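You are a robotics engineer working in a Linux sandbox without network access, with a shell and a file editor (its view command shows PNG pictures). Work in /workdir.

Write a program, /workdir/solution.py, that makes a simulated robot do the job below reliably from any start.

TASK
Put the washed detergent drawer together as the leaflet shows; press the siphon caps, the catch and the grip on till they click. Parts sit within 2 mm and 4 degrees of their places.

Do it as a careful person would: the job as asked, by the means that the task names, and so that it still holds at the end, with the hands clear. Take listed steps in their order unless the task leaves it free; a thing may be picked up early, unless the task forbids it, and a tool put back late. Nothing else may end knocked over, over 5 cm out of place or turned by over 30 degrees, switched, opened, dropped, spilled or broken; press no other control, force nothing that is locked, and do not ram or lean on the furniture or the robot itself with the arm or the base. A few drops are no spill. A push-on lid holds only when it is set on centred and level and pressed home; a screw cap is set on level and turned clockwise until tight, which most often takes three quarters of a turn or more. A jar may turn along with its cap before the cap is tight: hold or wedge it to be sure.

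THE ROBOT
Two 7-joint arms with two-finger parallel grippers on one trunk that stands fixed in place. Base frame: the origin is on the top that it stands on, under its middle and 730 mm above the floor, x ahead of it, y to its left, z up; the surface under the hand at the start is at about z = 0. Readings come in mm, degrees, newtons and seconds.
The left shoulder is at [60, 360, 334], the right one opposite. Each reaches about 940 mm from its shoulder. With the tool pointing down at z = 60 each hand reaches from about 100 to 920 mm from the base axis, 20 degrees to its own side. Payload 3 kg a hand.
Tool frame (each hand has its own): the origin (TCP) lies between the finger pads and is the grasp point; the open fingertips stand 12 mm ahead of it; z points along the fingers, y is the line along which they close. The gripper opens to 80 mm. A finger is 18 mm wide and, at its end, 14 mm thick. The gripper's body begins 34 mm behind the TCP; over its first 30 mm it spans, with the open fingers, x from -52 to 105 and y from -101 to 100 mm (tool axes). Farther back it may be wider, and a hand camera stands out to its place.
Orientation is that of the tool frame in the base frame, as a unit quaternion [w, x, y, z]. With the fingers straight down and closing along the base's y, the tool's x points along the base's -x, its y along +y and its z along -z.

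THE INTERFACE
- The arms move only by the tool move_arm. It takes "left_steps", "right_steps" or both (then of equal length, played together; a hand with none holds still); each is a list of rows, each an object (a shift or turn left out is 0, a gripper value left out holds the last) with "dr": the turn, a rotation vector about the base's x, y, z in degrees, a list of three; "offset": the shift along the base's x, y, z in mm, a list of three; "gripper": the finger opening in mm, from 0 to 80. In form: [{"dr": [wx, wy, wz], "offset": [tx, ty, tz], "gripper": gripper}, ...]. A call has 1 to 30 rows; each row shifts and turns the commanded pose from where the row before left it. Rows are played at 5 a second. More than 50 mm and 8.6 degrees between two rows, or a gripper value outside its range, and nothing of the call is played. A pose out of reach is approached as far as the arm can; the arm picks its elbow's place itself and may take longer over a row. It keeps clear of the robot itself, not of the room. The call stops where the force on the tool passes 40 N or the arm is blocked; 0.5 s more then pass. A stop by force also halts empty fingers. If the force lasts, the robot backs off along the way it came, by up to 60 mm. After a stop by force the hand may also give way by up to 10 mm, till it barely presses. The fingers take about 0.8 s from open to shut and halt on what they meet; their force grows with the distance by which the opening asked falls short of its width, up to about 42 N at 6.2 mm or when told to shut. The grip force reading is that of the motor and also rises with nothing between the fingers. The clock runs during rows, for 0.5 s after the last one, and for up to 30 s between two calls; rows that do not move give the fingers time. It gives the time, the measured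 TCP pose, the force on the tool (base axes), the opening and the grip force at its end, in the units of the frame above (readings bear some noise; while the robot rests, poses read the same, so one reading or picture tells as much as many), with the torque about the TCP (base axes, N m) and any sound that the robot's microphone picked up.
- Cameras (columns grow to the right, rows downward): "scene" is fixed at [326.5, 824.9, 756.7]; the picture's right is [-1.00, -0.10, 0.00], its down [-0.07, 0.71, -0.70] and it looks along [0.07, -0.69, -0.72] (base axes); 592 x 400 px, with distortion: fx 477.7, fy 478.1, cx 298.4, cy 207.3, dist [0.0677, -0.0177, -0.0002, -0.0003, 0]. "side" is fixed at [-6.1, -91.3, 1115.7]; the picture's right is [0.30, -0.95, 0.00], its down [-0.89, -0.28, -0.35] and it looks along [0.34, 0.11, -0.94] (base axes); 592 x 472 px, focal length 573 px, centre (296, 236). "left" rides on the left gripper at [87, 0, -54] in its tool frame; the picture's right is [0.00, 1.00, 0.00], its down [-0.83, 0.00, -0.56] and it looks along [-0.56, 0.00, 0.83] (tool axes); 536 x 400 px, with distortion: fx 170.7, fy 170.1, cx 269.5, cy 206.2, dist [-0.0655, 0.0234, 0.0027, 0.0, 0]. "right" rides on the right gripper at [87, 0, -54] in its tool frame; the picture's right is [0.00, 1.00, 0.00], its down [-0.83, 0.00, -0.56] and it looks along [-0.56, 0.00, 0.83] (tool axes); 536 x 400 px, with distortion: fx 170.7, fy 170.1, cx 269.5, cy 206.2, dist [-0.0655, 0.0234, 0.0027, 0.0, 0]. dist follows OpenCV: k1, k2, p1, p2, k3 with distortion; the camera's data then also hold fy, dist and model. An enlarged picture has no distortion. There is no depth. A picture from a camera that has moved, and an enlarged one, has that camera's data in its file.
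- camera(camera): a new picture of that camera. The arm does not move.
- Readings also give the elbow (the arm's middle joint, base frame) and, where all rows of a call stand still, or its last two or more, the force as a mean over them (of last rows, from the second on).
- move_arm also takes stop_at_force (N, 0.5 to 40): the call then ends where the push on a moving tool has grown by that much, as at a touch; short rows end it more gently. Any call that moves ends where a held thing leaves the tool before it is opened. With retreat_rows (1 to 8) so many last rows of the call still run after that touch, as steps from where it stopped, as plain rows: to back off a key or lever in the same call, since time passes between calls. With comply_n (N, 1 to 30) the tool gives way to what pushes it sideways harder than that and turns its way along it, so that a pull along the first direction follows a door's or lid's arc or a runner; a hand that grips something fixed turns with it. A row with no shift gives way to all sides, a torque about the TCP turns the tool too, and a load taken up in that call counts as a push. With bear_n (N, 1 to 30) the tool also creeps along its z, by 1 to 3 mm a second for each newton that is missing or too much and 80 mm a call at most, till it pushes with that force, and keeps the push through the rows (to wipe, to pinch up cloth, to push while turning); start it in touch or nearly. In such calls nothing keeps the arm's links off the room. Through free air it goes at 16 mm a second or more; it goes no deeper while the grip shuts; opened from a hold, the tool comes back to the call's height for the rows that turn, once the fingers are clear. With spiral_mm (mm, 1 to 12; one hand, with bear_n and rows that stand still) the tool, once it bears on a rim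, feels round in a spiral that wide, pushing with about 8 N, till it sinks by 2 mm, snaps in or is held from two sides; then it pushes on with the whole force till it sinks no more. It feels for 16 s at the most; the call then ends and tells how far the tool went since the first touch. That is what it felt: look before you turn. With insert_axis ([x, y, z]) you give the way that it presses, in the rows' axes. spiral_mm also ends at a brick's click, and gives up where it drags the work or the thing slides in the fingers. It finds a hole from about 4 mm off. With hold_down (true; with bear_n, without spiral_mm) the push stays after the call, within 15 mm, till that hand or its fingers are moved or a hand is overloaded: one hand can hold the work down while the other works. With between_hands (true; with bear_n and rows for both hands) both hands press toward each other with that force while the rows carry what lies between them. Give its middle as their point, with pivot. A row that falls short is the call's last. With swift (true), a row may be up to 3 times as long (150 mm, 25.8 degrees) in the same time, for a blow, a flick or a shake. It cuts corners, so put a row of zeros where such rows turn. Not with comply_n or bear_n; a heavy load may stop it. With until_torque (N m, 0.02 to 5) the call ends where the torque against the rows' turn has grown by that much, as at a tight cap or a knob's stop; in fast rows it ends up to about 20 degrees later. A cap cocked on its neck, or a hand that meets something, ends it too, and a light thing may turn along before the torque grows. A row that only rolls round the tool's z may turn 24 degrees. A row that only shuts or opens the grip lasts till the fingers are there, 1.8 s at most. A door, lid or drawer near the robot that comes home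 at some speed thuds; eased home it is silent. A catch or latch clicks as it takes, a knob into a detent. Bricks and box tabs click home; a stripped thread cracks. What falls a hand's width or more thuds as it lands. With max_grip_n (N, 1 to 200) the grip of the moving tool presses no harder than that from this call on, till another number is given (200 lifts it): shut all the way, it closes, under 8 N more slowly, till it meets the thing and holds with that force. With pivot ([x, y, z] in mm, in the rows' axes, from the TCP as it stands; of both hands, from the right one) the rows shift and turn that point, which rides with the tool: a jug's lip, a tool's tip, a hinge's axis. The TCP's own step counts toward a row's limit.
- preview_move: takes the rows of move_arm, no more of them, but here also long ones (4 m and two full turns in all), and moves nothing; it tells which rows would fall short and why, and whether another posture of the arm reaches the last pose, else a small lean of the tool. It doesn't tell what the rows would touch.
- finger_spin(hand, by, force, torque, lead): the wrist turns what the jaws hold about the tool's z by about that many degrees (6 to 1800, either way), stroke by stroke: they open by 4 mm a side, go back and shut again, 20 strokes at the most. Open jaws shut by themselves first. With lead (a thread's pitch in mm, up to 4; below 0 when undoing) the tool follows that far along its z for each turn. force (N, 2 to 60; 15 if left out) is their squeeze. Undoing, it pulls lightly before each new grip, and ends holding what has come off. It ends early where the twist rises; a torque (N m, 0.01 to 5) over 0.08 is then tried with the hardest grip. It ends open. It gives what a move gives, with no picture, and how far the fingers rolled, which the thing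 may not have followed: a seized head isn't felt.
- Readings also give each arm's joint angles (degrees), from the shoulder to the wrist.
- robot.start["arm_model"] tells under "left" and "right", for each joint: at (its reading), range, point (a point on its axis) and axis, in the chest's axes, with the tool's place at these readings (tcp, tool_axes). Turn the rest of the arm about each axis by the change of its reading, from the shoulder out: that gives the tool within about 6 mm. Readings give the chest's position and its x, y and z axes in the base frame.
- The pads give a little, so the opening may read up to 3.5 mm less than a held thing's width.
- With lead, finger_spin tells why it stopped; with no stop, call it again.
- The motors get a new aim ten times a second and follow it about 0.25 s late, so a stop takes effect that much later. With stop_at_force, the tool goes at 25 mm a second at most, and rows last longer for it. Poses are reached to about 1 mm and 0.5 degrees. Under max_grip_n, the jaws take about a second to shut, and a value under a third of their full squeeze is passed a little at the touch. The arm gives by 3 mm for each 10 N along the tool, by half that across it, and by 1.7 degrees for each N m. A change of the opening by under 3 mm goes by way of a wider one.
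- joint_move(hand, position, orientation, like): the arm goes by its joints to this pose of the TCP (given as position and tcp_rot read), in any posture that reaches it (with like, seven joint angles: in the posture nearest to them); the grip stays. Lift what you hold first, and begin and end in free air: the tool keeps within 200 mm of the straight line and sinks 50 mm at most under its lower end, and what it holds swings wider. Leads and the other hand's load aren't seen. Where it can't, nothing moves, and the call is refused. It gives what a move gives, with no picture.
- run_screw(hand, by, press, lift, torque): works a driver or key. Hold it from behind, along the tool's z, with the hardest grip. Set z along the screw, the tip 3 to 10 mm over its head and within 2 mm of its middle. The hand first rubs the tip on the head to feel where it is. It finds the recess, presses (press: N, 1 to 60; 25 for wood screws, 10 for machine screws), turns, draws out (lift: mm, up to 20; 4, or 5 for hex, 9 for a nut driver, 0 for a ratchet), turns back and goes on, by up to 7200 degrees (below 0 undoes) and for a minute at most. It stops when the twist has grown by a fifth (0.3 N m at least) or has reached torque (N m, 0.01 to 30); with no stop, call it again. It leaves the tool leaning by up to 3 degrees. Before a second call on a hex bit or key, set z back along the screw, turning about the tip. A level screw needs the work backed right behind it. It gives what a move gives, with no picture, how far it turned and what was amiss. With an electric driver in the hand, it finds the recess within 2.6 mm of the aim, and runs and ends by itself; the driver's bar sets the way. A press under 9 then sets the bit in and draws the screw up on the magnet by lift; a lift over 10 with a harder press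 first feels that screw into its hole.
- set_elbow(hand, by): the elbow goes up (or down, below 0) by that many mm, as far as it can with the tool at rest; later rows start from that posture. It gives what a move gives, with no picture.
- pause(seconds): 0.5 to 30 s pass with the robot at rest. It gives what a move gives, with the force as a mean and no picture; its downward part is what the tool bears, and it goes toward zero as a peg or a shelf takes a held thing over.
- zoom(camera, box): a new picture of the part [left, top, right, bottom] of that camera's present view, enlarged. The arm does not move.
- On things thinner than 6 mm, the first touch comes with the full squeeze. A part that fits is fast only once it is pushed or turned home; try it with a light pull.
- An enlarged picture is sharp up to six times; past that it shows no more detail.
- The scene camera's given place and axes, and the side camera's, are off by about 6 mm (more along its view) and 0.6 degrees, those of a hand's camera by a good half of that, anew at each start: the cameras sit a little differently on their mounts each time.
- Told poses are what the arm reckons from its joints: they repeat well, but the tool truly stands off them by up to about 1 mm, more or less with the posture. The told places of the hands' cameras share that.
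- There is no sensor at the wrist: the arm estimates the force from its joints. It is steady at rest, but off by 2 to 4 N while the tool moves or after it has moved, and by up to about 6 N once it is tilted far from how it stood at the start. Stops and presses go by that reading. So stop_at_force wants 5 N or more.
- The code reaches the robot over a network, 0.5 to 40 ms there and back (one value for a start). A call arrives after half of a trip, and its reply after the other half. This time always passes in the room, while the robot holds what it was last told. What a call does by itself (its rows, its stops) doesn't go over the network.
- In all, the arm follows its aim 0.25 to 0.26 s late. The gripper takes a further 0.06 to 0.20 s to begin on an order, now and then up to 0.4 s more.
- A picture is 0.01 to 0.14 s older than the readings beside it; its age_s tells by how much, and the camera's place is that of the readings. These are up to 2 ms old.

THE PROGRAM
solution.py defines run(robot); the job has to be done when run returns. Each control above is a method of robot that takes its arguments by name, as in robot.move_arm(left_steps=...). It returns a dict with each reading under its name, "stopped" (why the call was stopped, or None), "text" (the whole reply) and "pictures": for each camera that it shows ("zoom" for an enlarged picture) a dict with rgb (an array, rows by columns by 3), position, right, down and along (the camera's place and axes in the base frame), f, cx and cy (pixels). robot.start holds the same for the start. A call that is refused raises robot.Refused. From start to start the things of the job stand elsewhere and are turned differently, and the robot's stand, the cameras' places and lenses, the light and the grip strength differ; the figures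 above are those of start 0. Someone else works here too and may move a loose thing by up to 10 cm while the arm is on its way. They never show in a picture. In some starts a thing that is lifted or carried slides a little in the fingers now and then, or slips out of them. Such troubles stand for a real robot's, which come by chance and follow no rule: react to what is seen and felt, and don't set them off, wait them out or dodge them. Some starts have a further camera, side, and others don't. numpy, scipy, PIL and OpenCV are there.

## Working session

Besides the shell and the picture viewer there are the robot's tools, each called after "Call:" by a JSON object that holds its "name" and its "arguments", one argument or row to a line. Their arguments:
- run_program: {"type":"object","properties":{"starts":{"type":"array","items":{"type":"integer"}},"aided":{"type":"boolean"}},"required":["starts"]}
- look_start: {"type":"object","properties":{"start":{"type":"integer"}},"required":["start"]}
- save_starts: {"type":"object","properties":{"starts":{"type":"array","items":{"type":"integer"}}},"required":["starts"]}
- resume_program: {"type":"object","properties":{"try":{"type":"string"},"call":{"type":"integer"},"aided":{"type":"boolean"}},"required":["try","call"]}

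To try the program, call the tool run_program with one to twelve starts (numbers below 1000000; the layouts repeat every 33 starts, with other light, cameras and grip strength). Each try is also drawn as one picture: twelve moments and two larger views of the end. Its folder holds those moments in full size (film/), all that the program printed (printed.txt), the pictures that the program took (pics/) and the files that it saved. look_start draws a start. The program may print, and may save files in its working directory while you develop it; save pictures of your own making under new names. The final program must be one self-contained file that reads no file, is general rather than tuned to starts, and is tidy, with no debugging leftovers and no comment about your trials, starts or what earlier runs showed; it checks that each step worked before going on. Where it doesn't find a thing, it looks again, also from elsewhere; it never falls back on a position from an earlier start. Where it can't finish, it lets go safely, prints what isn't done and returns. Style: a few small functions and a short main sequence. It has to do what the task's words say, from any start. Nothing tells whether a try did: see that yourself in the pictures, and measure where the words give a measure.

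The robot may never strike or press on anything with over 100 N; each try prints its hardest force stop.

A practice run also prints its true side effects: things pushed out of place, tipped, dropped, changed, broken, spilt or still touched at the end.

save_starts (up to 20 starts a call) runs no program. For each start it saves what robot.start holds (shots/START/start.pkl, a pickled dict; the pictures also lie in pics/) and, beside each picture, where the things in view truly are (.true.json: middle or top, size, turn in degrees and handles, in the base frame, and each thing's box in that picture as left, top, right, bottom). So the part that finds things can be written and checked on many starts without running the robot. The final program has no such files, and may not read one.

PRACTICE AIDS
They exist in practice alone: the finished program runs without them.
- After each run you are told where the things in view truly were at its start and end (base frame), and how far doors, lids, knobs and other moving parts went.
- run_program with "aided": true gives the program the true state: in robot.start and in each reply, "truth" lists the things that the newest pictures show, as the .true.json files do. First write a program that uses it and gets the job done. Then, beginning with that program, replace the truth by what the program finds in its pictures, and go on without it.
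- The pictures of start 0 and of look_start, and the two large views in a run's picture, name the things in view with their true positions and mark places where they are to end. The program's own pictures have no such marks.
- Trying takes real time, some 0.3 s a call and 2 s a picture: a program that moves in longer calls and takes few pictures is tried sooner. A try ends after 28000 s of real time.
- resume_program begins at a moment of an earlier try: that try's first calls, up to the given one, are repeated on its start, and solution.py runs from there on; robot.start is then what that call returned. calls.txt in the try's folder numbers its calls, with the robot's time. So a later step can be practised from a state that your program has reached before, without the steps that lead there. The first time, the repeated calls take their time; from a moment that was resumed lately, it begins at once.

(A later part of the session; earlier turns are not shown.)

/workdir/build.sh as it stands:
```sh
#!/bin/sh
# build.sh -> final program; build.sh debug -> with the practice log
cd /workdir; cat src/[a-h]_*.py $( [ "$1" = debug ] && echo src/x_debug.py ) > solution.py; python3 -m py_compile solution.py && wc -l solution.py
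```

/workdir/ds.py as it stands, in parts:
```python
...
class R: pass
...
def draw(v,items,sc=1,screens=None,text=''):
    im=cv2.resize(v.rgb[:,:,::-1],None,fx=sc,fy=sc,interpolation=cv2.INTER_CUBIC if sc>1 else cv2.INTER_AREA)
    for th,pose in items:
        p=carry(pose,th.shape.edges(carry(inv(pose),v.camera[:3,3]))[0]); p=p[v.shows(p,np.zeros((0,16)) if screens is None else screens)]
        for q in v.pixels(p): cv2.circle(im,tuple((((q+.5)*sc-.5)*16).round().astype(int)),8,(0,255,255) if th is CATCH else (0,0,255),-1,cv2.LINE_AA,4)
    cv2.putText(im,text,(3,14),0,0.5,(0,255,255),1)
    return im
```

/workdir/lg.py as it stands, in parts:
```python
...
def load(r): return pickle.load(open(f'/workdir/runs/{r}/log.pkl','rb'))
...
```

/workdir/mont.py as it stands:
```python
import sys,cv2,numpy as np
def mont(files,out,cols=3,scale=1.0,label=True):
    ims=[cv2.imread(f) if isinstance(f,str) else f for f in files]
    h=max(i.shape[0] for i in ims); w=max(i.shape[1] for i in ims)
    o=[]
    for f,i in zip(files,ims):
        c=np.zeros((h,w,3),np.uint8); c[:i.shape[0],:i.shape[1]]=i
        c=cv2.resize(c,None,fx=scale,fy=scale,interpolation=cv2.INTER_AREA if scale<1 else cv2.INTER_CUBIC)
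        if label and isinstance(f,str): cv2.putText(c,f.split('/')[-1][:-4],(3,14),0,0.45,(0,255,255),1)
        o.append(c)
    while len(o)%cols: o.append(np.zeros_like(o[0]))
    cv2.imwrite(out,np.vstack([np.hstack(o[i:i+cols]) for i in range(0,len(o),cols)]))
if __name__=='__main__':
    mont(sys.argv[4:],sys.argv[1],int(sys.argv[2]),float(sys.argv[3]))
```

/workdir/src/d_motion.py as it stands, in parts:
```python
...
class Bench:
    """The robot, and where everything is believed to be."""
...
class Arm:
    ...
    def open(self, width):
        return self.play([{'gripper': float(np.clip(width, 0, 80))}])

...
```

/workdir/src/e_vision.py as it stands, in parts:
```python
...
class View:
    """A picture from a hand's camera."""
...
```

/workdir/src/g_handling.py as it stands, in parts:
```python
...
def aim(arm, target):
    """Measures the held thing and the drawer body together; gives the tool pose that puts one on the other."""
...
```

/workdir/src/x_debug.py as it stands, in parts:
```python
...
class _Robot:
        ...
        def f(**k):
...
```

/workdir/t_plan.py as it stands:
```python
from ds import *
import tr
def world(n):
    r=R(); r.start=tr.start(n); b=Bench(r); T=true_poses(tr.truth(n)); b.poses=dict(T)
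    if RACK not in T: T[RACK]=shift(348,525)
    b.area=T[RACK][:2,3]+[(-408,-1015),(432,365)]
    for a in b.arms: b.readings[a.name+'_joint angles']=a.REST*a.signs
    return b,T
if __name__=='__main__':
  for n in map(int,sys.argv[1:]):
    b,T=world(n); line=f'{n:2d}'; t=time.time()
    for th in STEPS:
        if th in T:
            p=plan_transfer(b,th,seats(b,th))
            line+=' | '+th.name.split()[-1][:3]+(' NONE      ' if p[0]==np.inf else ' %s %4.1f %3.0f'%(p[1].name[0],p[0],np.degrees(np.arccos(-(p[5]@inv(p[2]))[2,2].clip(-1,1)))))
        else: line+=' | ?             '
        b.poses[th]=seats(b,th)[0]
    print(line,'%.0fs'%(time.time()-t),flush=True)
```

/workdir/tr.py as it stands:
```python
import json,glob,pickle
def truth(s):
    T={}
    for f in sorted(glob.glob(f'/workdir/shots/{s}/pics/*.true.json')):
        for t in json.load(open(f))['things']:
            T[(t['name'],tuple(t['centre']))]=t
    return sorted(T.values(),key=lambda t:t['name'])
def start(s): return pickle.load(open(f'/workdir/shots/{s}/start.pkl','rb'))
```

```bash
cd /workdir
awk '/> insert/,/< insert/' runs/009_start47/log.txt | grep -E "fit|insert . move_.*stop|> insert" | cut -c6-330 | sed 's/The commanded pose.*//; s/ yaw.*//' | head -60
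```

```text
  117 > insert right long divider
  121    fit 11 view 16 long divider match 0.45 moved [ 0.5  0.4 -1.  -1.8 -0.1  0.1] [389.    7.   86.1]
  121    fit 12 view 17 drawer body match 0.51 moved [ 1.7  1.8 -0.2 -0.1 -0.   0.4] [386.7   6.6  -0.2]
  124    insert r move_ 28 [ -0.3  -0.3 -58.1] {'stop_at_force': 10} -> [386.3, 26.1, 50.7] F [0.2, -0.3, 0.9] w 3.4 right joints allow a turn about the tool's z of: [360.0, -20.0] stopped in row 28 (right hand): the force on the tool changed by as much as was asked; the commanded pose now lies on the row's line, as far alo
  131    insert r move_ 12 [  0.   0. -12.] {'stop_at_force': 25} -> [386.7, 26.3, 50.7] F [-1.3, -1.9, 3.1] w 3.4 right joints allow a turn about the tool's z of: [360.0, -20.0] stopped in row 10 (right hand): the force on the tool changed by as much as was asked; the commanded pose now lies on the row's line, as far along
  202 > insert right short divider
  206    fit 25 view 34 short divider match 0.32 moved [-1.  -0.4  1.1  0.6 -0.2 -0.1] [422.   13.5  87.5]
  206    fit 26 view 35 drawer body match 0.39 moved [ 0.2 -0.3 -0.3  0.  -0.1  0. ] [386.8   7.7  -0.6]
  208    insert r move_ 28 [  0.1   0.1 -58.4] {'stop_at_force': 10} -> [422.3, 12.8, 38.8] F [-1.9, -1.4, 1.0] w 3.4 right joints allow a turn about the tool's z of: [300.0, -110.0]
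  283 > insert right liquid gate
  286    fit 42 view 53 liquid gate match 0.28 moved [-2.2 -0.   0.9  0.2 -0.5  0.1] [360.5 -45.6  87.3]
  286    fit 43 view 54 drawer body match 0.48 moved [ 0.3  0.1 -0.1 -0.1  0.1 -0.1] [387.1   7.9  -0.2]
  288    insert r move_ 28 [ -0.2  -0.2 -58.3] {'stop_at_force': 10} -> [362.8, -45.9, 103.1] F [-1.4, -0.7, 2.7] w 3.4 right joints allow a turn about the tool's z of: [270.0, -70.0] stopped in row 8 (right hand): the force on the tool changed by as much as was asked; the commanded pose now lies on the row's line, as far a
  290    insert r move_ 12 [  0.   0. -12.] {'stop_at_force': 25} -> [365.8, -45.6, 97.3] F [4.3, -0.3, 14.2] w 3.8 right joints allow a turn about the tool's z of: [300.0, -110.0]
  323 > insert left blue siphon cap
  330    fit 51 view 61 blue siphon cap match 0.50 moved [-0.4  0.6 -0.4  0.4 -0.  -0. ] [411.6  69.9  71. ]
  330    fit 52 view 62 drawer body match 0.47 moved [-1.5 -2.3  0.1  0.  -0.1 -0.5] [382.7   4.7  -0.3]
  333    insert l move_ 20 [  0.3  -0.1 -39.4] {'stop_at_force': 10} -> [412.8, 70.6, 36.6] F [1.1, 1.1, 2.3] w 18.2 left joints allow a turn about the tool's z of: [120.0, -300.0] stopped in row 20 (left hand): the force on the tool changed by as much as was asked; the commanded pose now lies on the row's line, as far alon
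  338    insert l move_ 12 [  0.   0. -12.] {'stop_at_force': 25} -> [412.3, 70.7, 35.2] F [0.4, 1.4, 1.6] w 18.2 left joints allow a turn about the tool's z of: [120.0, -300.0] heard: snap stopped in row 12 (left hand): the force on the tool changed by as much as was asked; the commanded pose now lies on the row's line, as
  366 > insert left green siphon cap
  369    fit 60 view 69 green siphon cap match 0.42 moved [ 0.2 -0.4  1.2 -0.1 -0.1  0. ] [427.4 -49.6  73.2]
  369    fit 61 view 70 drawer body match 0.56 moved [ 0.8  0.4  0.2 -0.  -0.1 -0.1] [383.9   5.7   0.1]
  372    insert l move_ 21 [ -0.2  -0.5 -40.7] {'stop_at_force': 10} -> [428.0, -49.2, 41.6] F [0.6, 1.0, 1.6] w 18.6 left joints allow a turn about the tool's z of: [300.0, -100.0] stopped in row 19 (left hand): the force on the tool changed by as much as was asked; the commanded pose now lies on the row's line, as far alo
  376    insert l move_ 12 [  0.   0. -12.] {'stop_at_force': 25} -> [427.4, -49.5, 40.8] F [1.8, 0.0, 4.4] w 18.6 left joints allow a turn about the tool's z of: [300.0, -100.0] stopped in row 12 (left hand): the force on the tool changed by as much as was asked; the commanded pose now lies on the row's line, as far along 
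  402 > insert left filling cover
  406    fit 69 view 77 filling cover match 0.58 moved [-0.2 -0.4 -0.1  0.1  0.1 -0.1] [420.7   7.3  87.8]
  406    fit 70 view 78 drawer body match 0.64 moved [ 0.3  0.8 -0.1 -0.2  0.1  0.2] [384.3   5.   -0.2]
  410    insert l move_ 7 [  0.2   0.8 -12.6] {'stop_at_force': 10} -> [420.3, 10.7, 72.6] F [1.4, 0.8, 1.3] w 7.6 left joints allow a turn about the tool's z of: [210.0, -200.0] stopped in row 6 (left hand): the force on the tool changed by as much as was asked; the commanded pose now lies on the row's line, as far along a
  412    insert l move_ 12 [  0.   0. -12.] {'stop_at_force': 25} -> [420.7, 10.2, 72.5] F [1.4, 0.2, 1.5] w 7.6 left joints allow a turn about the tool's z of: [210.0, -200.0] stopped in row 12 (left hand): the force on the tool changed by as much as was asked; the commanded pose now lies on the row's line, as far along as
  440 > insert left release catch
  443    fit 84 view 85 release catch match 0.68 moved [-0.4  0.4  0.5  0.2  0.2 -0. ] [ 400.5 -131.7   82.6]
  443    fit 85 view 86 drawer body match 0.52 moved [ 1.6  0.4  0.1 -0.1 -0.  -0. ] [385.4   4.8   0. ]
  446    insert l move_ 9 [ -0.4  -0.1 -17.9] {'stop_at_force': 10} -> [401.7, -130.9, 47.9] F [0.9, -0.2, 1.3] w 25.8 left joints allow a turn about the tool's z of: [220.0, -180.0] heard: snap stopped in row 9 (left hand): the force on the tool changed by as much as was asked; the commanded pose now lies on the row's line
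  449    insert l move_ 12 [  0.   0. -12.] {'stop_at_force': 25} -> [402.5, -131.5, 47.7] F [2.4, -0.8, 0.1] w 25.8 left joints allow a turn about the tool's z of: [220.0, -180.0] stopped in row 12 (left hand): the force on the tool changed by as much as was asked; the commanded pose now lies on the row's line, as far alon
  480 > insert right front panel
  488    fit 95 view 93 front panel match 0.28 moved [-0.4 -0.5  0.3  0.1  0.3  0.1] [369.2 128.5  88. ]
  488    fit 96 view 94 drawer body match 0.49 moved [ 2.   2.4 -0.1  0.1 -0.3  0.2] [386.6   5.7   0.1]
  490    insert r move_ 28 [  0.1  -0.2 -61.7] {'stop_at_force': 10} -> [349.0, 128.0, 76.5] F [1.0, 0.0, 2.1] w 21.7 right joints allow a turn about the tool's z of: [280.0, -120.0] stopped in row 27 (right hand): the force on the tool changed by as much as was asked; the commanded pose now lies on the row's line, as far a
  496    insert r move_ 12 [  0.   0. -12.] {'stop_at_force': 25} -> [349.3, 128.3, 72.2] F [0.6, -1.7, 1.7] w 21.7 right joints allow a turn about the tool's z of: [280.0, -120.0] stopped in row 11 (right hand): the force on the tool changed by as much as was asked; the commanded pose now lies on the row's line, as far alo
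  540 > insert left pull grip
  545    fit 120 view 103 pull grip match 0.52 moved [ 0.2 -0.5 -0.4 -0.1 -0.5  0.3] [369.7 137.7 112.4]
  545    fit 121 view 104 drawer body match 0.61 moved [-0.9 -2.6  0.4 -0.2 -0.4 -0.4] [385.3   2.5   0.3]
  548    insert l move_ 7 [  0.6  -0.7 -13.5] {'stop_at_force': 10} -> [368.8, 136.7, 97.8] F [2.7, 1.4, 0.9] w 36.5 left joints allow a turn about the tool's z of: [250.0, -70.0] stopped in row 4 (left hand): the force on the tool changed by as much as was asked; the commanded pose now lies on the row's line, as far along 
  550    insert l move_ 12 [  0.   0. -12.] {'stop_at_force': 25} -> [368.6, 136.9, 96.2] F [2.6, -0.1, -0.3] w 36.5 left joints allow a turn about the tool's z of: [250.0, -70.0] stopped in row 11 (left hand): the force on the tool changed by as much as was asked; the commanded pose now lies on the row's line, as far along
```

```bash
cd /workdir && cat > rl.py <<'EOF'
"""run logs: python3 rl.py RUN cols scale f12 v7 ... (f = fit overlay, v = plain view, w = view with all believed poses); RUN:f12 for other runs"""
from ds import *
class Stub: pass
_C={}
def runlog(r):
    if r not in _C: _C[r]=pickle.load(open(glob.glob(f'/workdir/runs/*{r}/log.pkl' if 'start' in r else f'/workdir/runs/*_start{r}/log.pkl') and sorted(glob.glob(f'/workdir/runs/*{r}/log.pkl' if 'start' in r else f'/workdir/runs/*_start{r}/log.pkl'))[-1],'rb'))
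    return _C[r]
def view(D,i):
    d=D['views'][i]; v=View.__new__(View); v.arm=Stub(); v.arm.mount=d['mount']; v.arm.name=d['arm']; v.lens,v.tool,v.robot=d['lens'],d['tool'],d['robot']
    v.rgb=cv2.imdecode(d['jpg'],1); v.tones=np.log(cv2.GaussianBlur(v.rgb.astype(np.float32),(0,0),0.7)+12); v.size=np.array(v.rgb.shape[1::-1]); v.poses={BY[k]:p for k,p in d['poses'].items()}; return v
def bench_at(D,k):
    m=D['marks'][k] if isinstance(k,int) else [m for m in D['marks'] if k in m['label']][-1]; r=R(); r.start=D['start']; b=Bench(r); b.readings.update(m['readings'])
    b.poses={BY[n]:p for n,p in m['poses'].items()}; b.fitted=[BY[n] for n in m['fitted']]; b.area=m['area']; b.views=[view(D,i) for i in m['views']]
    for a,(mt,ld,h) in zip(b.arms,m['arms']): a.mount,a.load,a.hold=mt,ld and BY[ld],h
    for v in b.views: v.arm=b.arms[v.arm.name=='right']
    return b
if __name__=='__main__':
    ims=[]
    for a in sys.argv[4:]:
        r,a=a.split(':') if ':' in a else (sys.argv[1],a); D=runlog(r); i=int(a[1:])
        if a[0]=='f': f=D['fits'][i]; ims.append(draw(view(D,f['view']),[(BY[f['thing']],f['pose'])],1,f['screens'],f"{r} {a} {f['match']:.2f}"))
        else: v=view(D,i); ims.append(draw(v,v.poses.items() if a[0]=='w' else [],1,None,f'{r} {a}'))
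    mont(ims,'pics/m.png',int(sys.argv[2]),float(sys.argv[3]))
EOF
awk '/> locate short/,/> insert/' runs/009_start47/log.txt | grep -E "fit|pick|settle" | cut -c6-150 | sed 's/right joints.*//';  awk '/> locate liquid/,/> insert/' runs/009_start47/log.txt | grep -E "fit" | cut -c6-150; python3 rl.py 47 4 0.85 f24 f25 f41 f42 f11 f95 f60 f61
```

```text
  147    fit 17 view 22 short divider match 0.17 moved [  8.4   3.6   0.    0.    0.  -11.1] [351.8 366.1  -0.1] yaw 90.1 tilt 0.0
  147    fit 18 view 22 short divider match 0.18 moved [ 0.1  0.1 -0.1  0.   0.  -0.1] [351.8 366.2  -0.2] yaw 90.0 tilt 0.0
  150    fit 19 view 23 short divider match 0.09 moved [-7.  23.8  0.2 -0.1 -0.   2.1] [336.4 386.3   0. ] yaw 103.3 tilt 0.1
  150    fit 20 view 22 short divider match 0.10 moved [-0.3 -5.4 -0.1  0.  -0.  -1. ] [336.1 380.9  -0. ] yaw 102.3 tilt 0.1
  150    fit 21 view 23 short divider match 0.10 moved [ 2.9 -5.6 -0.   0.   0.  -4.4] [339.2 380.7   0. ] yaw 98.9 tilt 0.1
  188    fit 22 view 32 short divider match 0.34 moved [-0.6 -5.8  0.4 -0.   0.1 -1. ] [347.9 322.6   0.5] yaw 90.5 tilt 0.1
  188    fit 23 view 32 short divider match 0.33 moved [-0.  -0.2  0.4 -0.   0.  -0. ] [347.9 322.3   0.9] yaw 90.4 tilt 0.1
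  188 > pick right short divider
  194    fit 24 view 33 short divider match 0.40 moved [ 0.4  4.9  0.2 -0.   0.  -0.7] [348.3 327.5   0.7] yaw 89.7 tilt 0.1
  194    pick r move_ 1 [0 0 0]  -> [348.1, 322.1, 100.8] F [-0.1, -0.4, 0.7] w 22.4 
  195    pick r move_ 2 [  0.2   4.1 -29.6]  -> [347.8, 326.6, 70.9] F [-1.1, -0.1, 0.9] w 22.4 
  196    settle r move_ 2 [  0.4  -0.4 -29.7]  -> [348.3, 326.7, 41.8] F [-1.0, -2.8, 2.3] w 22.4 
  197    settle r move_ 1 [-0.1 -0.5 -0.6]  -> [348.7, 325.7, 40.8] F [-1.8, -1.9, 1.3] w 22.4 
  198    settle r move_ 1 [-0.5  0.5  0.4]  -> [347.4, 326.0, 41.0] F [-1.3, -2.4, 1.0] w 22.4 
  198    settle r move_ 1 [0.8 0.2 0.2]  -> [348.3, 326.7, 41.1] F [-1.5, -1.1, 1.3] w 22.4 
  199    pick r move_ 1 [0 0 0]  -> [348.7, 326.2, 40.8] F [-1.7, -1.3, 1.0] w 3.4 
  200    pick r move_ 6 [ 0.  0. 51.]  -> [349.1, 326.3, 91.4] F [-1.0, -1.4, 1.1] w 3.4 
  202 < pick right short divider cpu 0 
  231    fit 31 view 40 liquid gate match 0.09 moved [-11.8  -9.2  -0.    0.   -0.1  -0.8] [ 414.4 -276.3   -0.4] yaw -117.5 tilt 0.1
  231    fit 32 view 40 liquid gate match 0.09 moved [ 0.   0.  -0.  -0.  -0.1 -0.2] [ 414.4 -276.3   -0.4] yaw -117.7 tilt 0.1
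  234    fit 33 view 41 liquid gate match 0.10 moved [ 12.3 -10.4  -0.    0.   -0.    1.4] [ 438.6 -277.5   -0.4] yaw -115.3 tilt 0.0
  234    fit 34 view 40 liquid gate match 0.05 moved [-0.4  0.4  0.   0.   0.  -1.7] [ 438.1 -277.1   -0.4] yaw -116.9 tilt 0.0
  234    fit 35 view 41 liquid gate match 0.10 moved [ 2.4  1.  -0.  -0.  -0.   2.7] [ 441.  -276.5   -0.4] yaw -112.6 tilt 0.0
  269    fit 36 view 50 liquid gate match 0.29 moved [ 2.2 -7.2 -0.  -0.   0.1 -1.4] [289.6 318.2   0.1] yaw 90.2 tilt 0.1
  269    fit 37 view 50 liquid gate match 0.27 moved [-0.1 -1.3 -0.  -0.   0.1  0. ] [289.5 316.8   0.1] yaw 90.2 tilt 0.2
  274    fit 38 view 51 liquid gate match 0.31 moved [ 1.2  6.9  0.  -0.   0.  -1.3] [288.6 332.3   0.1] yaw 90.3 tilt 0.0
  274    fit 39 view 50 liquid gate match 0.28 moved [  1.2 -11.8  -0.    0.    0.   -0.2] [289.7 320.5   0.1] yaw 90.1 tilt 0.0
  274    fit 40 view 51 liquid gate match 0.29 moved [-0.1  0.9  0.  -0.   0.1 -0. ] [288.5 333.2   0.2] yaw 90.3 tilt 0.1
  275    fit 41 view 52 liquid gate match 0.28 moved [-0.6  2.1 -0.  -0.   0.3 -0.3] [288.  334.4   0.1] yaw 90.0 tilt 0.3
```

View /workdir/pics/m.png

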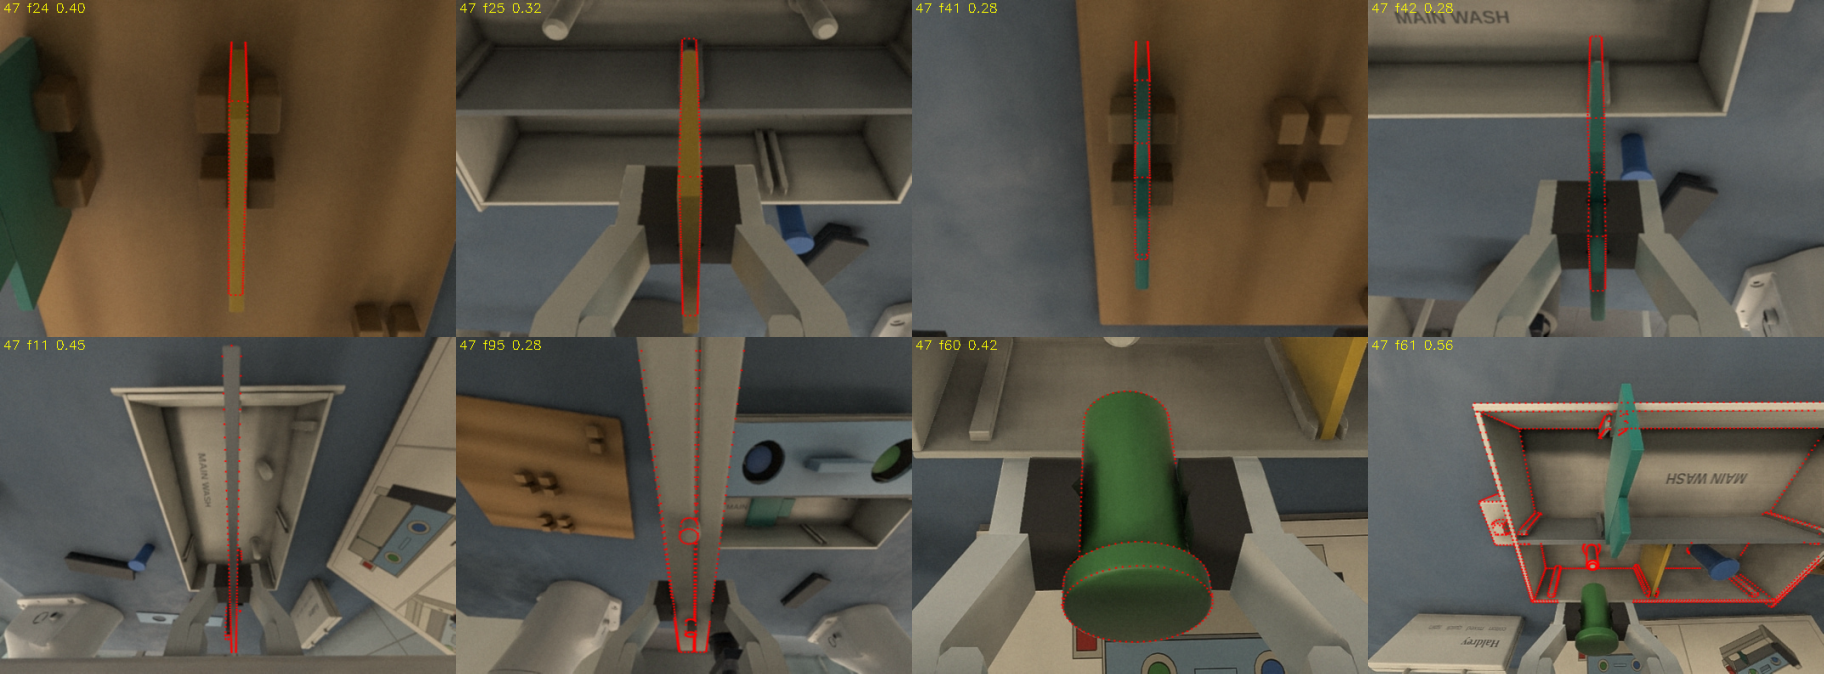

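```bash
cd /workdir && grep -B4 -A1 REFUSED runs/009_start24/log.txt | head -12 | cut -c1-140; echo; grep -B3 "truth deter" runs/009_start40/log.txt | tail -5 | cut -c1-200; for s in 39 47 24 40; do grep "^ *[0-9]* *[0-9]* < search" runs/009_start$s/log.txt | grep -E "short|gate|long|grip|cover" | cut -c20-90 | tr '\n' ';'; echo; done; grep -h -o "heard: [a-z ,]*" runs/009_start*/log.txt | sort | uniq -c;  grep -m1 "stopped in row" runs/009_start47/log.txt | cut -c170-
```

```text
 103   196    go l joint    -> [325.4, -372.7, 126.1] F [0.3, 1.4, 0.8] w 80.1 
 104   200    fit 32 view 31 liquid gate match 0.05 moved [ 2.1 -4.9  0.   0.   0.  -3.9] [ 330.1 -416.6    0. ] yaw 96.7 tilt 0.0
 104   200    fit 33 view 31 liquid gate match 0.06 moved [ 0.5 -2.9  0.   0.   0.   0.5] [ 330.6 -419.5    0.1] yaw 97.2 tilt 0.0
 105   200    go r joint    -> [321.3, -360.1, 659.1] F [0.2, -0.1, 0.2] w 80.1 
 106   201 REFUSED joint_move it found no way there; nothing moved
 107   201    go l joint    -> [321.4, 360.3, 659.7] F [0.7, -0.8, 0.1] w 80.1 
--
 205   360    truth siphon cap (319.0, -414.0, 52.0) -92.0 0
 205   360    pick r move_ 4 [ 0.  0. 31.]  -> [318.7, -413.1, 59.2] F [1.6, 0.5, -0.5] w 18.2 right joints allow a turn about the tool's z 
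 205   362 < pick right green siphon cap cpu 0 
 205   362 > insert right green siphon cap
 206   362 REFUSED joint_move it found no way there; nothing moved

--
 203   335 > insert right filling cover
 204   335    truth filling cover (480.0, -221.0, 113.0) -95.0 23
 204   335    go r joint    -> [477.2, -218.0, 118.7] F [-0.8, -0.3, 1.1] w 7.6 head pan, tilt: [-5.6, 63.5]
 205   337    truth detergent drawer body (164.0, 157.0, 28.0) 76.0 0
 short divider cpu 3 [347.5 376.8  -0.2] yaw 91.8 tilt 0.0; liquid gate cpu 3 [290.6 376.2   0.4] yaw 82.7 tilt 0.0; filling cover cpu 3 [ 418.9 -321.3   -1. ] yaw 63.8 tilt 0.0; pull grip cpu 3 [188.  -65.4  -0.6] yaw 96.4 tilt 0.0; long divider cpu 8 [468.1 369.5  -0.2] yaw 96.6 tilt 1.0;
 short divider cpu 2 [343.4 362.5  -0.1] yaw 101.2 tilt 0.0; liquid gate cpu 3 [ 426.3 -267.1   -0.4] yaw -116.7 tilt 0.0; filling cover cpu 3 [ 287.7 -374.2    0.4] yaw -1.5 tilt 0.0; pull grip cpu 3 [ 162.4 -146.3    0.4] yaw 79.8 tilt 0.0; long divider cpu 9 [175.2 102.2  -2.1] yaw -135.2 tilt 1.5; short divider cpu 4 [348.4 328.4   0.1] yaw 91.5 tilt 0.0; liquid gate cpu 5 [287.4 325.4   0.1] yaw 91.6 tilt 0.0;
 short divider cpu 2 [349.  131.5  -0.1] yaw 89.9 tilt 0.0; liquid gate cpu 3 [ 328.1 -411.7   -0. ] yaw 100.6 tilt 0.0; filling cover cpu 3 [ 164.6 -635.2    0.2] yaw 18.8 tilt 0.0; pull grip cpu 3 [ 212.3 -165.8   -1. ] yaw 23.7 tilt 0.0; long divider cpu 6 [249.6 -16.9  -0.7] yaw 166.5 tilt 1.5; liquid gate cpu 4 [288.5 126.5  -0.1] yaw -86.7 tilt 0.0;
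 short divider cpu 2 [351.7 376.5   0.3] yaw 90.2 tilt 0.0; liquid gate cpu 3 [289.  376.3   0.3] yaw 90.1 tilt 0.0; filling cover cpu 3 [ 261.9 -409.5    0.2] yaw -68.8 tilt 0.0; pull grip cpu 3 [ 360.4 -132.5   -0. ] yaw 150.5 tilt 0.0; long divider cpu 10 [411.1 381.4   0.4] yaw -89.7 tilt 0.5;
      3 heard: snap stopped in row 
: [360.0, -20.0] stopped in row 28 (right hand): the force on the tool changed by as much as was asked; the commanded pose now lies on the row's line, as far along as the tool got
```

```bash
cd /workdir && wc -l src/* && cat build.sh && cat src/a_geometry.py src/b_parts.py
```

```text
  205 src/a_geometry.py
   76 src/b_parts.py
   77 src/c_arm.py
  211 src/d_motion.py
  170 src/e_vision.py
  134 src/f_finding.py
  163 src/g_handling.py
   17 src/p1.py
   41 src/p2.py
   18 src/p3.py
   22 src/p4.py
   58 src/probe_base.py
   49 src/x_collect.py
   60 src/x_debug.py
 1301 total
#!/bin/sh
# build.sh -> final program; build.sh debug -> with the practice log
cd /workdir; cat src/[a-h]_*.py $( [ "$1" = debug ] && echo src/x_debug.py ) > solution.py; python3 -m py_compile solution.py && wc -l solution.py
"""Puts the detergent drawer together. Lengths are in mm, angles in degrees, poses are 4 x 4 matrices."""
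from contextlib import suppress
from dataclasses import dataclass, field
from functools import cache, cached_property
from itertools import islice, product

import cv2
import numpy as np
from numpy.linalg import inv, norm
from scipy.ndimage import gaussian_filter1d, maximum_filter1d
from scipy.optimize import least_squares
from scipy.sparse.csgraph import dijkstra
from scipy.spatial import ConvexHull
from scipy.spatial.transform import Rotation

X, Y, Z = range(3)
SIDES = (-1, 1)


class Failed(Exception):
    """A step did not work."""


# ---------------------------------------------------------------- geometry

def turn(axis, angle):
    """Turn about a coordinate axis; the angle may be an array."""
    a = np.radians(angle)
    pose = np.tile(np.eye(4), np.shape(a) + (1, 1))
    i, j = (axis + 1) % 3, (axis + 2) % 3
    pose[..., i, i] = pose[..., j, j] = np.cos(a)
    pose[..., j, i], pose[..., i, j] = np.sin(a), -np.sin(a)
    return pose


def shift(x=0, y=0, z=0):
    pose = np.eye(4)
    pose[:3, 3] = x, y, z
    return pose


def carry(pose, points):
    return np.asarray(points) @ pose[:3, :3].T + pose[:3, 3]


def dot(a, b):
    return (a * b).sum(-1, keepdims=True)


def unit(vectors):
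    return vectors / (norm(vectors, axis=-1, keepdims=True) + 1e-12)


def nudged(pose, step):
    """The pose shifted by step[:3] and turned about its own origin by the rotation vector step[3:]."""
    out = shift(*step[:3]) @ pose
    out[:3, :3] = Rotation.from_rotvec(step[3:], degrees=True).as_matrix() @ pose[:3, :3]
    return out


def step_between(a, b):
    """The step that nudges pose a into pose b."""
    spin = Rotation.from_matrix(b[..., :3, :3] @ a[..., :3, :3].swapaxes(-1, -2)).as_rotvec(degrees=True)
    return np.concatenate([b[..., :3, 3] - a[..., :3, 3], spin], -1)


def block(xs, ys, zs, margin=0):
    """A box with a rounded margin, for clearance checks: middle, half sizes, margin."""
    spans = np.array([xs, ys, zs], float)
    return [*spans.mean(1), *np.ptp(spans, axis=1) / 2, margin]


def ball(x, y, z, radius):
    return [x, y, z, 0, 0, 0, radius]


def placed(pose, blocks):
    """Blocks at one pose or at many: each row holds middle, half sizes, margin and axes."""
    blocks = np.asarray(blocks, float)
    out = np.empty(pose.shape[:-2] + (len(blocks), 16))
    out[..., :3] = blocks[:, :3] @ pose[..., :3, :3].swapaxes(-1, -2) + pose[..., None, :3, 3]
    out[..., 3:7] = blocks[:, 3:]
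    out[..., 7:] = pose[..., :3, :3].swapaxes(-1, -2).reshape(pose.shape[:-2] + (1, 9))
    return out


def axes_of(blocks):
    return blocks[..., 7:].reshape(blocks.shape[:-1] + (3, 3))


def gap(movers, others, enough=30):
    """For each set of placed blocks in movers, its distance from the others (separating axes), up to enough."""
    def extent(blocks):
        return (abs(axes_of(blocks)) * blocks[..., 3:6, None]).sum(-2) + blocks[..., 6:7]

    def outward(blocks, points):
        local = np.einsum('nij,nj->ni', axes_of(blocks), points - blocks[:, :3])
        return (local - local.clip(-blocks[:, 3:6], blocks[:, 3:6]))[:, None] @ axes_of(blocks)

    room = extent(movers)[:, :, None] + extent(others)[..., None, :, :] + enough
    n, i, j = np.nonzero((abs(movers[:, :, None, :3] - others[..., None, :, :3]) < room).all(-1))
    a, b = movers[n, i], others[n, j] if others.ndim == 3 else others[j]
    crossed = np.cross(axes_of(a)[:, :, None], axes_of(b)[:, None]).reshape(-1, 9, 3)
    ways = np.concatenate([axes_of(a), axes_of(b), crossed, outward(a, b[:, :3]), outward(b, a[:, :3])], 1) + 1e-9
    ways /= norm(ways, axis=2, keepdims=True)
    apart = abs(ways @ (a - b)[:, :3, None])
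    for c in (a, b):
        apart -= abs(ways @ axes_of(c).swapaxes(1, 2)) @ c[:, 3:6, None] + c[:, 6, None, None]
    out = np.full(len(movers), float(enough))
    np.minimum.at(out, n, apart[..., 0].max(1, initial=-np.inf))
    return out


def screened(points, eye, blocks):
    """Which points the placed blocks hide from the eye."""
    round_ = blocks[:, 3:6].sum(1) == 0
    balls, boxes, rays = blocks[round_], blocks[~round_], points - eye
    along = (rays @ (balls[:, :3] - eye).T / (rays ** 2).sum(1)[:, None]).clip(0, 1)
    by_ball = norm(eye + along[..., None] * rays[:, None] - balls[:, :3], axis=2) < balls[:, 6]
    start = np.einsum('bij,bj->bi', axes_of(boxes), eye - boxes[:, :3])
    slope = (rays @ axes_of(boxes).reshape(-1, 3).T).reshape(len(rays), len(boxes), 3) + 1e-9
    middle, half = -start / slope, boxes[:, 3:6] / abs(slope)
    enter, leave = (middle - half).max(2), (middle + half).min(2)
    return by_ball.any(1) | ((enter > 0) & (enter < np.minimum(leave, 0.999))).any(1)


def box(xs, ys, zs):
    return np.array(list(product(xs, ys, zs)), float)


def rod(x, y, radius, zs, top_radius=None):
    angles = np.radians(np.arange(0, 360, 15))
    return np.array([[x + r * np.cos(a), y + r * np.sin(a), z]
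                     for z, r in zip(zs, (radius, top_radius or radius)) for a in angles])


def tapered(top, bottom, height):
    """A block with these half sizes at its top and at its bottom."""
    return np.vstack([box((-x, x), (-y, y), (z,)) for (x, y), z in ((top, height), (bottom, 0))])


def guides(x, ys, zs):
    """The two pointed ribs of a slot."""
    profile = [(-1.8, zs[0]), (1.8, zs[0]), (-1.8, zs[1] - 4), (1.8, zs[1] - 4), (-0.3, zs[1]), (0.3, zs[1])]
    return [np.array([[x + 4.2 * side + u, y, z] for y in ys for u, z in profile]) for side in SIDES]


class Shape:
    """A union of convex solids, each given by its corners, with their edges rounded by a radius."""

    def __init__(self, *solids, radius=0, blocks=None):
        self.solids, self.radius, self.corners = solids, radius, np.vstack(solids)
        self.bounds = box(*zip(self.corners.min(0), self.corners.max(0)))
        self.middle, self.size = self.bounds.mean(0), np.ptp(self.bounds, axis=0)
        self.blocks = np.array(blocks or [block(*zip(s.min(0), s.max(0))) for s in solids])
        self.planes, marks, spacing = [], [], np.clip(self.size.max() / 60, 1, 3)
        for solid in solids:
            hull = ConvexHull(solid)
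            self.planes.append(np.unique(hull.equations.round(6), axis=0))
            for i, k in np.argwhere(hull.neighbors > np.arange(len(hull.neighbors))[:, None]):
                faces = hull.equations[[i, hull.neighbors[i, k]], :3]
                if faces[0] @ faces[1] < 0.9999:
                    a, b = solid[np.delete(hull.simplices[i], k)]
                    count = max(1, int(norm(b - a) / spacing))
                    marks += [[a + (b - a) * (t + 0.5) / count, (b - a) / norm(b - a), *faces] for t in range(count)]
        self.marks = np.array(marks)

    def lookalikes(self):
        """The distinct quarter turns about the middle that leave the overall size about the same."""
        found = {}
        for angles in product((0, 90, 180, 270), repeat=3):
            pose = turn(X, angles[X]) @ turn(Y, angles[Y]) @ turn(Z, angles[Z])
            if np.allclose(abs(carry(pose, self.size)), self.size, 0.4):
                corners = frozenset(map(tuple, carry(pose, self.corners - self.middle).round(3)))
                found.setdefault(corners, shift(*self.middle) @ pose @ shift(*-self.middle))
        return list(found.values())

    def probes(self, random, count=80):
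        """Points inside the shape, and points just around it."""
        volumes = np.array([ConvexHull(solid).volume for solid in self.solids])
        solids = [self.solids[i] for i in random.choice(len(volumes), count, p=volumes / volumes.sum())]
        inside = np.array([random.dirichlet([2 / len(solid)] * len(solid)) @ solid for solid in solids])
        around = random.permuted(np.column_stack([random.choice(SIDES, (count, 2)), random.uniform(-1, 1, count)]), axis=1)
        return inside, self.middle + around * (self.size / 2 + 6)

    def covers(self, points, eye, beyond=False):
        """Which points the shape hides from the eye; with beyond, also those that it lies behind."""
        out = np.zeros(len(points), bool)
        for planes in self.planes:
            slope = (points - eye) @ planes[:, :3].T + 1e-9
            t = -(planes[:, :3] @ eye + planes[:, 3] + 0.02) / slope
            out |= np.where(slope < 0, t, 0).max(1) < np.where(slope > 0, t, 9).min(1).clip(None, 9 if beyond else 1)
        return out

    def edges(self, eye):
        """Points on the edges that show from the eye, and the edges' directions there."""
        points, ways, first, second = self.marks.swapaxes(0, 1)
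        a, b, bend = dot(eye - points, first) > 0, dot(eye - points, second) > 0, dot(first, second)
        shown = ((a != b) | (a & (bend < 0.9)))[:, 0]
        shown[shown] = ~self.covers(points[shown], eye)
        across, between = np.cross(ways, points - eye), first + second
        outward = unit(np.where(a != b, across * dot(across, between), between))
        return (points + self.radius * (outward - between / (1 + bend)))[shown], ways[shown]


# ---------------------------------------------------------------- the things of the job

@dataclass(eq=False)
class Thing:
    """Each shape stands on z = 0 and is turned as it sits in the drawer, whose x runs from front to rear."""
    name: str
    colour: str
    shape: Shape
    seat: np.ndarray = None                           # its place in the drawer body
    pinches: list = field(default_factory=list)     # where it can be held: point, closing direction, width
    alike: tuple = (0,)                             # turns about z that leave it the same
    clicks: bool = False


def body_shape():
    solids = [box((-117, 117), (-67, 67), (0, 4)), box((-123.3, -121), (-77.9, 77.9), (0, 55)),
              box((120, 152), (-19.7, 19.7), (0, 29.4)),
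              np.vstack([box((132.1, 141.9), (-4.9, 4.9), (29.4, 38.5)), box((133, 141), (-4, 4), (40,))])]
    solids += guides(0, (61.2, 67), (4, 51)) + guides(50, (-67, -61.2), (4, 51))
    for s in SIDES:
        solids += [box((-120, 120), (67.1 * s, 70 * s), (0, 55)), box((117.1 * s, 120 * s), (-67, 67), (0, 55)),
                   box((-113.5, 113.5), (70 * s, 73.3 * s), (26, 31.7)), box((98 * s, 104 * s), (63, 67), (4, 51)),
                   rod(60 * s, 37, 9.7, (4, 7.2)), rod(60 * s, 37, 5.5, (7.2, 38.2)),
                   rod(60 * s, 37, 5.5, (38.2, 40.2), 3.6)]
        solids += [rib[:, [Y, X, Z]] for rib in guides(3, (111.2 * s, 117 * s), (4, 51))]
    return Shape(*solids)


def panel_shape():
    solids = [np.vstack([box((-11, 1.6), (-83, 83), (0, 71.8)), box((-10, 1.2), (-84, 84), (0, 73))]),
              box((2, 11), (-84, 84), (54.5, 73))]
    for s in SIDES:
        solids += [box((2, 11), (78.6 * s, 84 * s), (0, 54.5)), box((6.5, 11), (72.4 * s, 78.6 * s), (2, 54.5)),
                   rod(-0.8, 35 * s, 3, (73, 80))]
    return Shape(*solids)


def siphon_cap(colour, x):
    pinches = [((0, 0, 28), turn(Z, a)[:3, X], 19) for a in range(0, 180, 30)]
    return Thing(colour + ' siphon cap', colour, Shape(rod(0, 0, 9.5, (0, 36)), rod(0, 0, 12, (36, 40)), radius=0.4),
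                 shift(x, 37, 7), pinches, tuple(range(0, 360, 30)), clicks=True)


ALONG, ACROSS, UP = np.eye(3)
BODY = Thing('drawer body', 'white', body_shape())
LEAFLET = Thing('leaflet', 'white', Shape(
    carry(turn(X, -30), box((-210, 210), (-1, 1), (0, 305))), box((-210, 210), (3, 192), (0, 2)),
    blocks=[block((-212, 212), (0.577 * z - 2, 192), (z, z + 22.5)) for z in np.arange(0, 265, 22.5)]))
RACK = Thing('rack', 'wood', Shape(box((-82, 82), (-110, 110), (0, 6)), *[
    box((x + 2.8 * s, x + 11.8 * s), (y * t - 6, y * t + 6), (6, 20))
    for x, y in ((-60, 14), (0, 14), (60, 85)) for s in SIDES for t in SIDES]))
LONG = Thing('long divider', 'grey',
             Shape(tapered((116.6, 2), (115.1, 2), 51), *guides(0, (2, 7), (0, 47)), *guides(50, (-7, -2), (0, 47)),
                   radius=0.2),
             shift(0, 3, 4), [((x, 0, 42), ACROSS, 4) for x in (-100, -75, -48, -22, 25, 75, 100)]
             + [((x, 0, 25.5), UP, 51) for x in (-100, -75, -50, -25, 25, 75, 100)])
SHORT = Thing('short divider', 'yellow', Shape(tapered((30.6, 2), (29.1, 2), 47), radius=0.4),
              shift(0, 36, 4) @ turn(Z, 90), [((0, 0, 40), ACROSS, 4)], (0, 180))
GATE = Thing('liquid gate', 'teal',
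             Shape(tapered((33.6, 2), (32, 2), 44), box((-14, 14), (-2, 2), (44, 62)), radius=0.5),
             shift(50, -33, 4) @ turn(Z, 90), [((0, 0, 54), ACROSS, 4)], (0, 180))
COVER = Thing('filling cover', 'pale',
              Shape(tapered((116.6, 30.6), (115.1, 29.1), 4), box((-21.7, 21.7), (-3.7, 3.7), (4, 22)),
                    rod(-60, 0, 19.1, (4, 4.05)), rod(60, 0, 19.1, (4, 4.05))),
              shift(0, 36, 51), [((0, 0, 18), ACROSS, 8)], (0, 180))
CATCH = Thing('release catch', 'red',
              Shape(np.vstack([box((-11, 11), (-13, 13), (0, 16)), box((-11,), (-13, 13), (29.7,))]), radius=0.6),
              shift(137, 0, 30), [((0, 0, 17), ACROSS, 26), ((0, 0, 15), ALONG, 22)], clicks=True)
PANEL = Thing('front panel', 'white', panel_shape(),
              shift(-126, 0, 0.5), [((0, y, 70), ALONG, 22) for y in (-60, -20, 0, 20, 60)])
GRIP = Thing('pull grip', 'black',
             Shape(box((-18.5, 18.5), (-55, 55), (10, 16)), box((-3.5, 18.5), (-55, 55), (0, 10)), radius=2.5),
             shift(-134.3, 0, 73.5), [((0, y, 15), ALONG, 37) for y in (-35, 0, 35)], clicks=True)
STEPS = [LONG, SHORT, GATE, siphon_cap('blue', -60), siphon_cap('green', 60), COVER, CATCH, PANEL, GRIP]
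```

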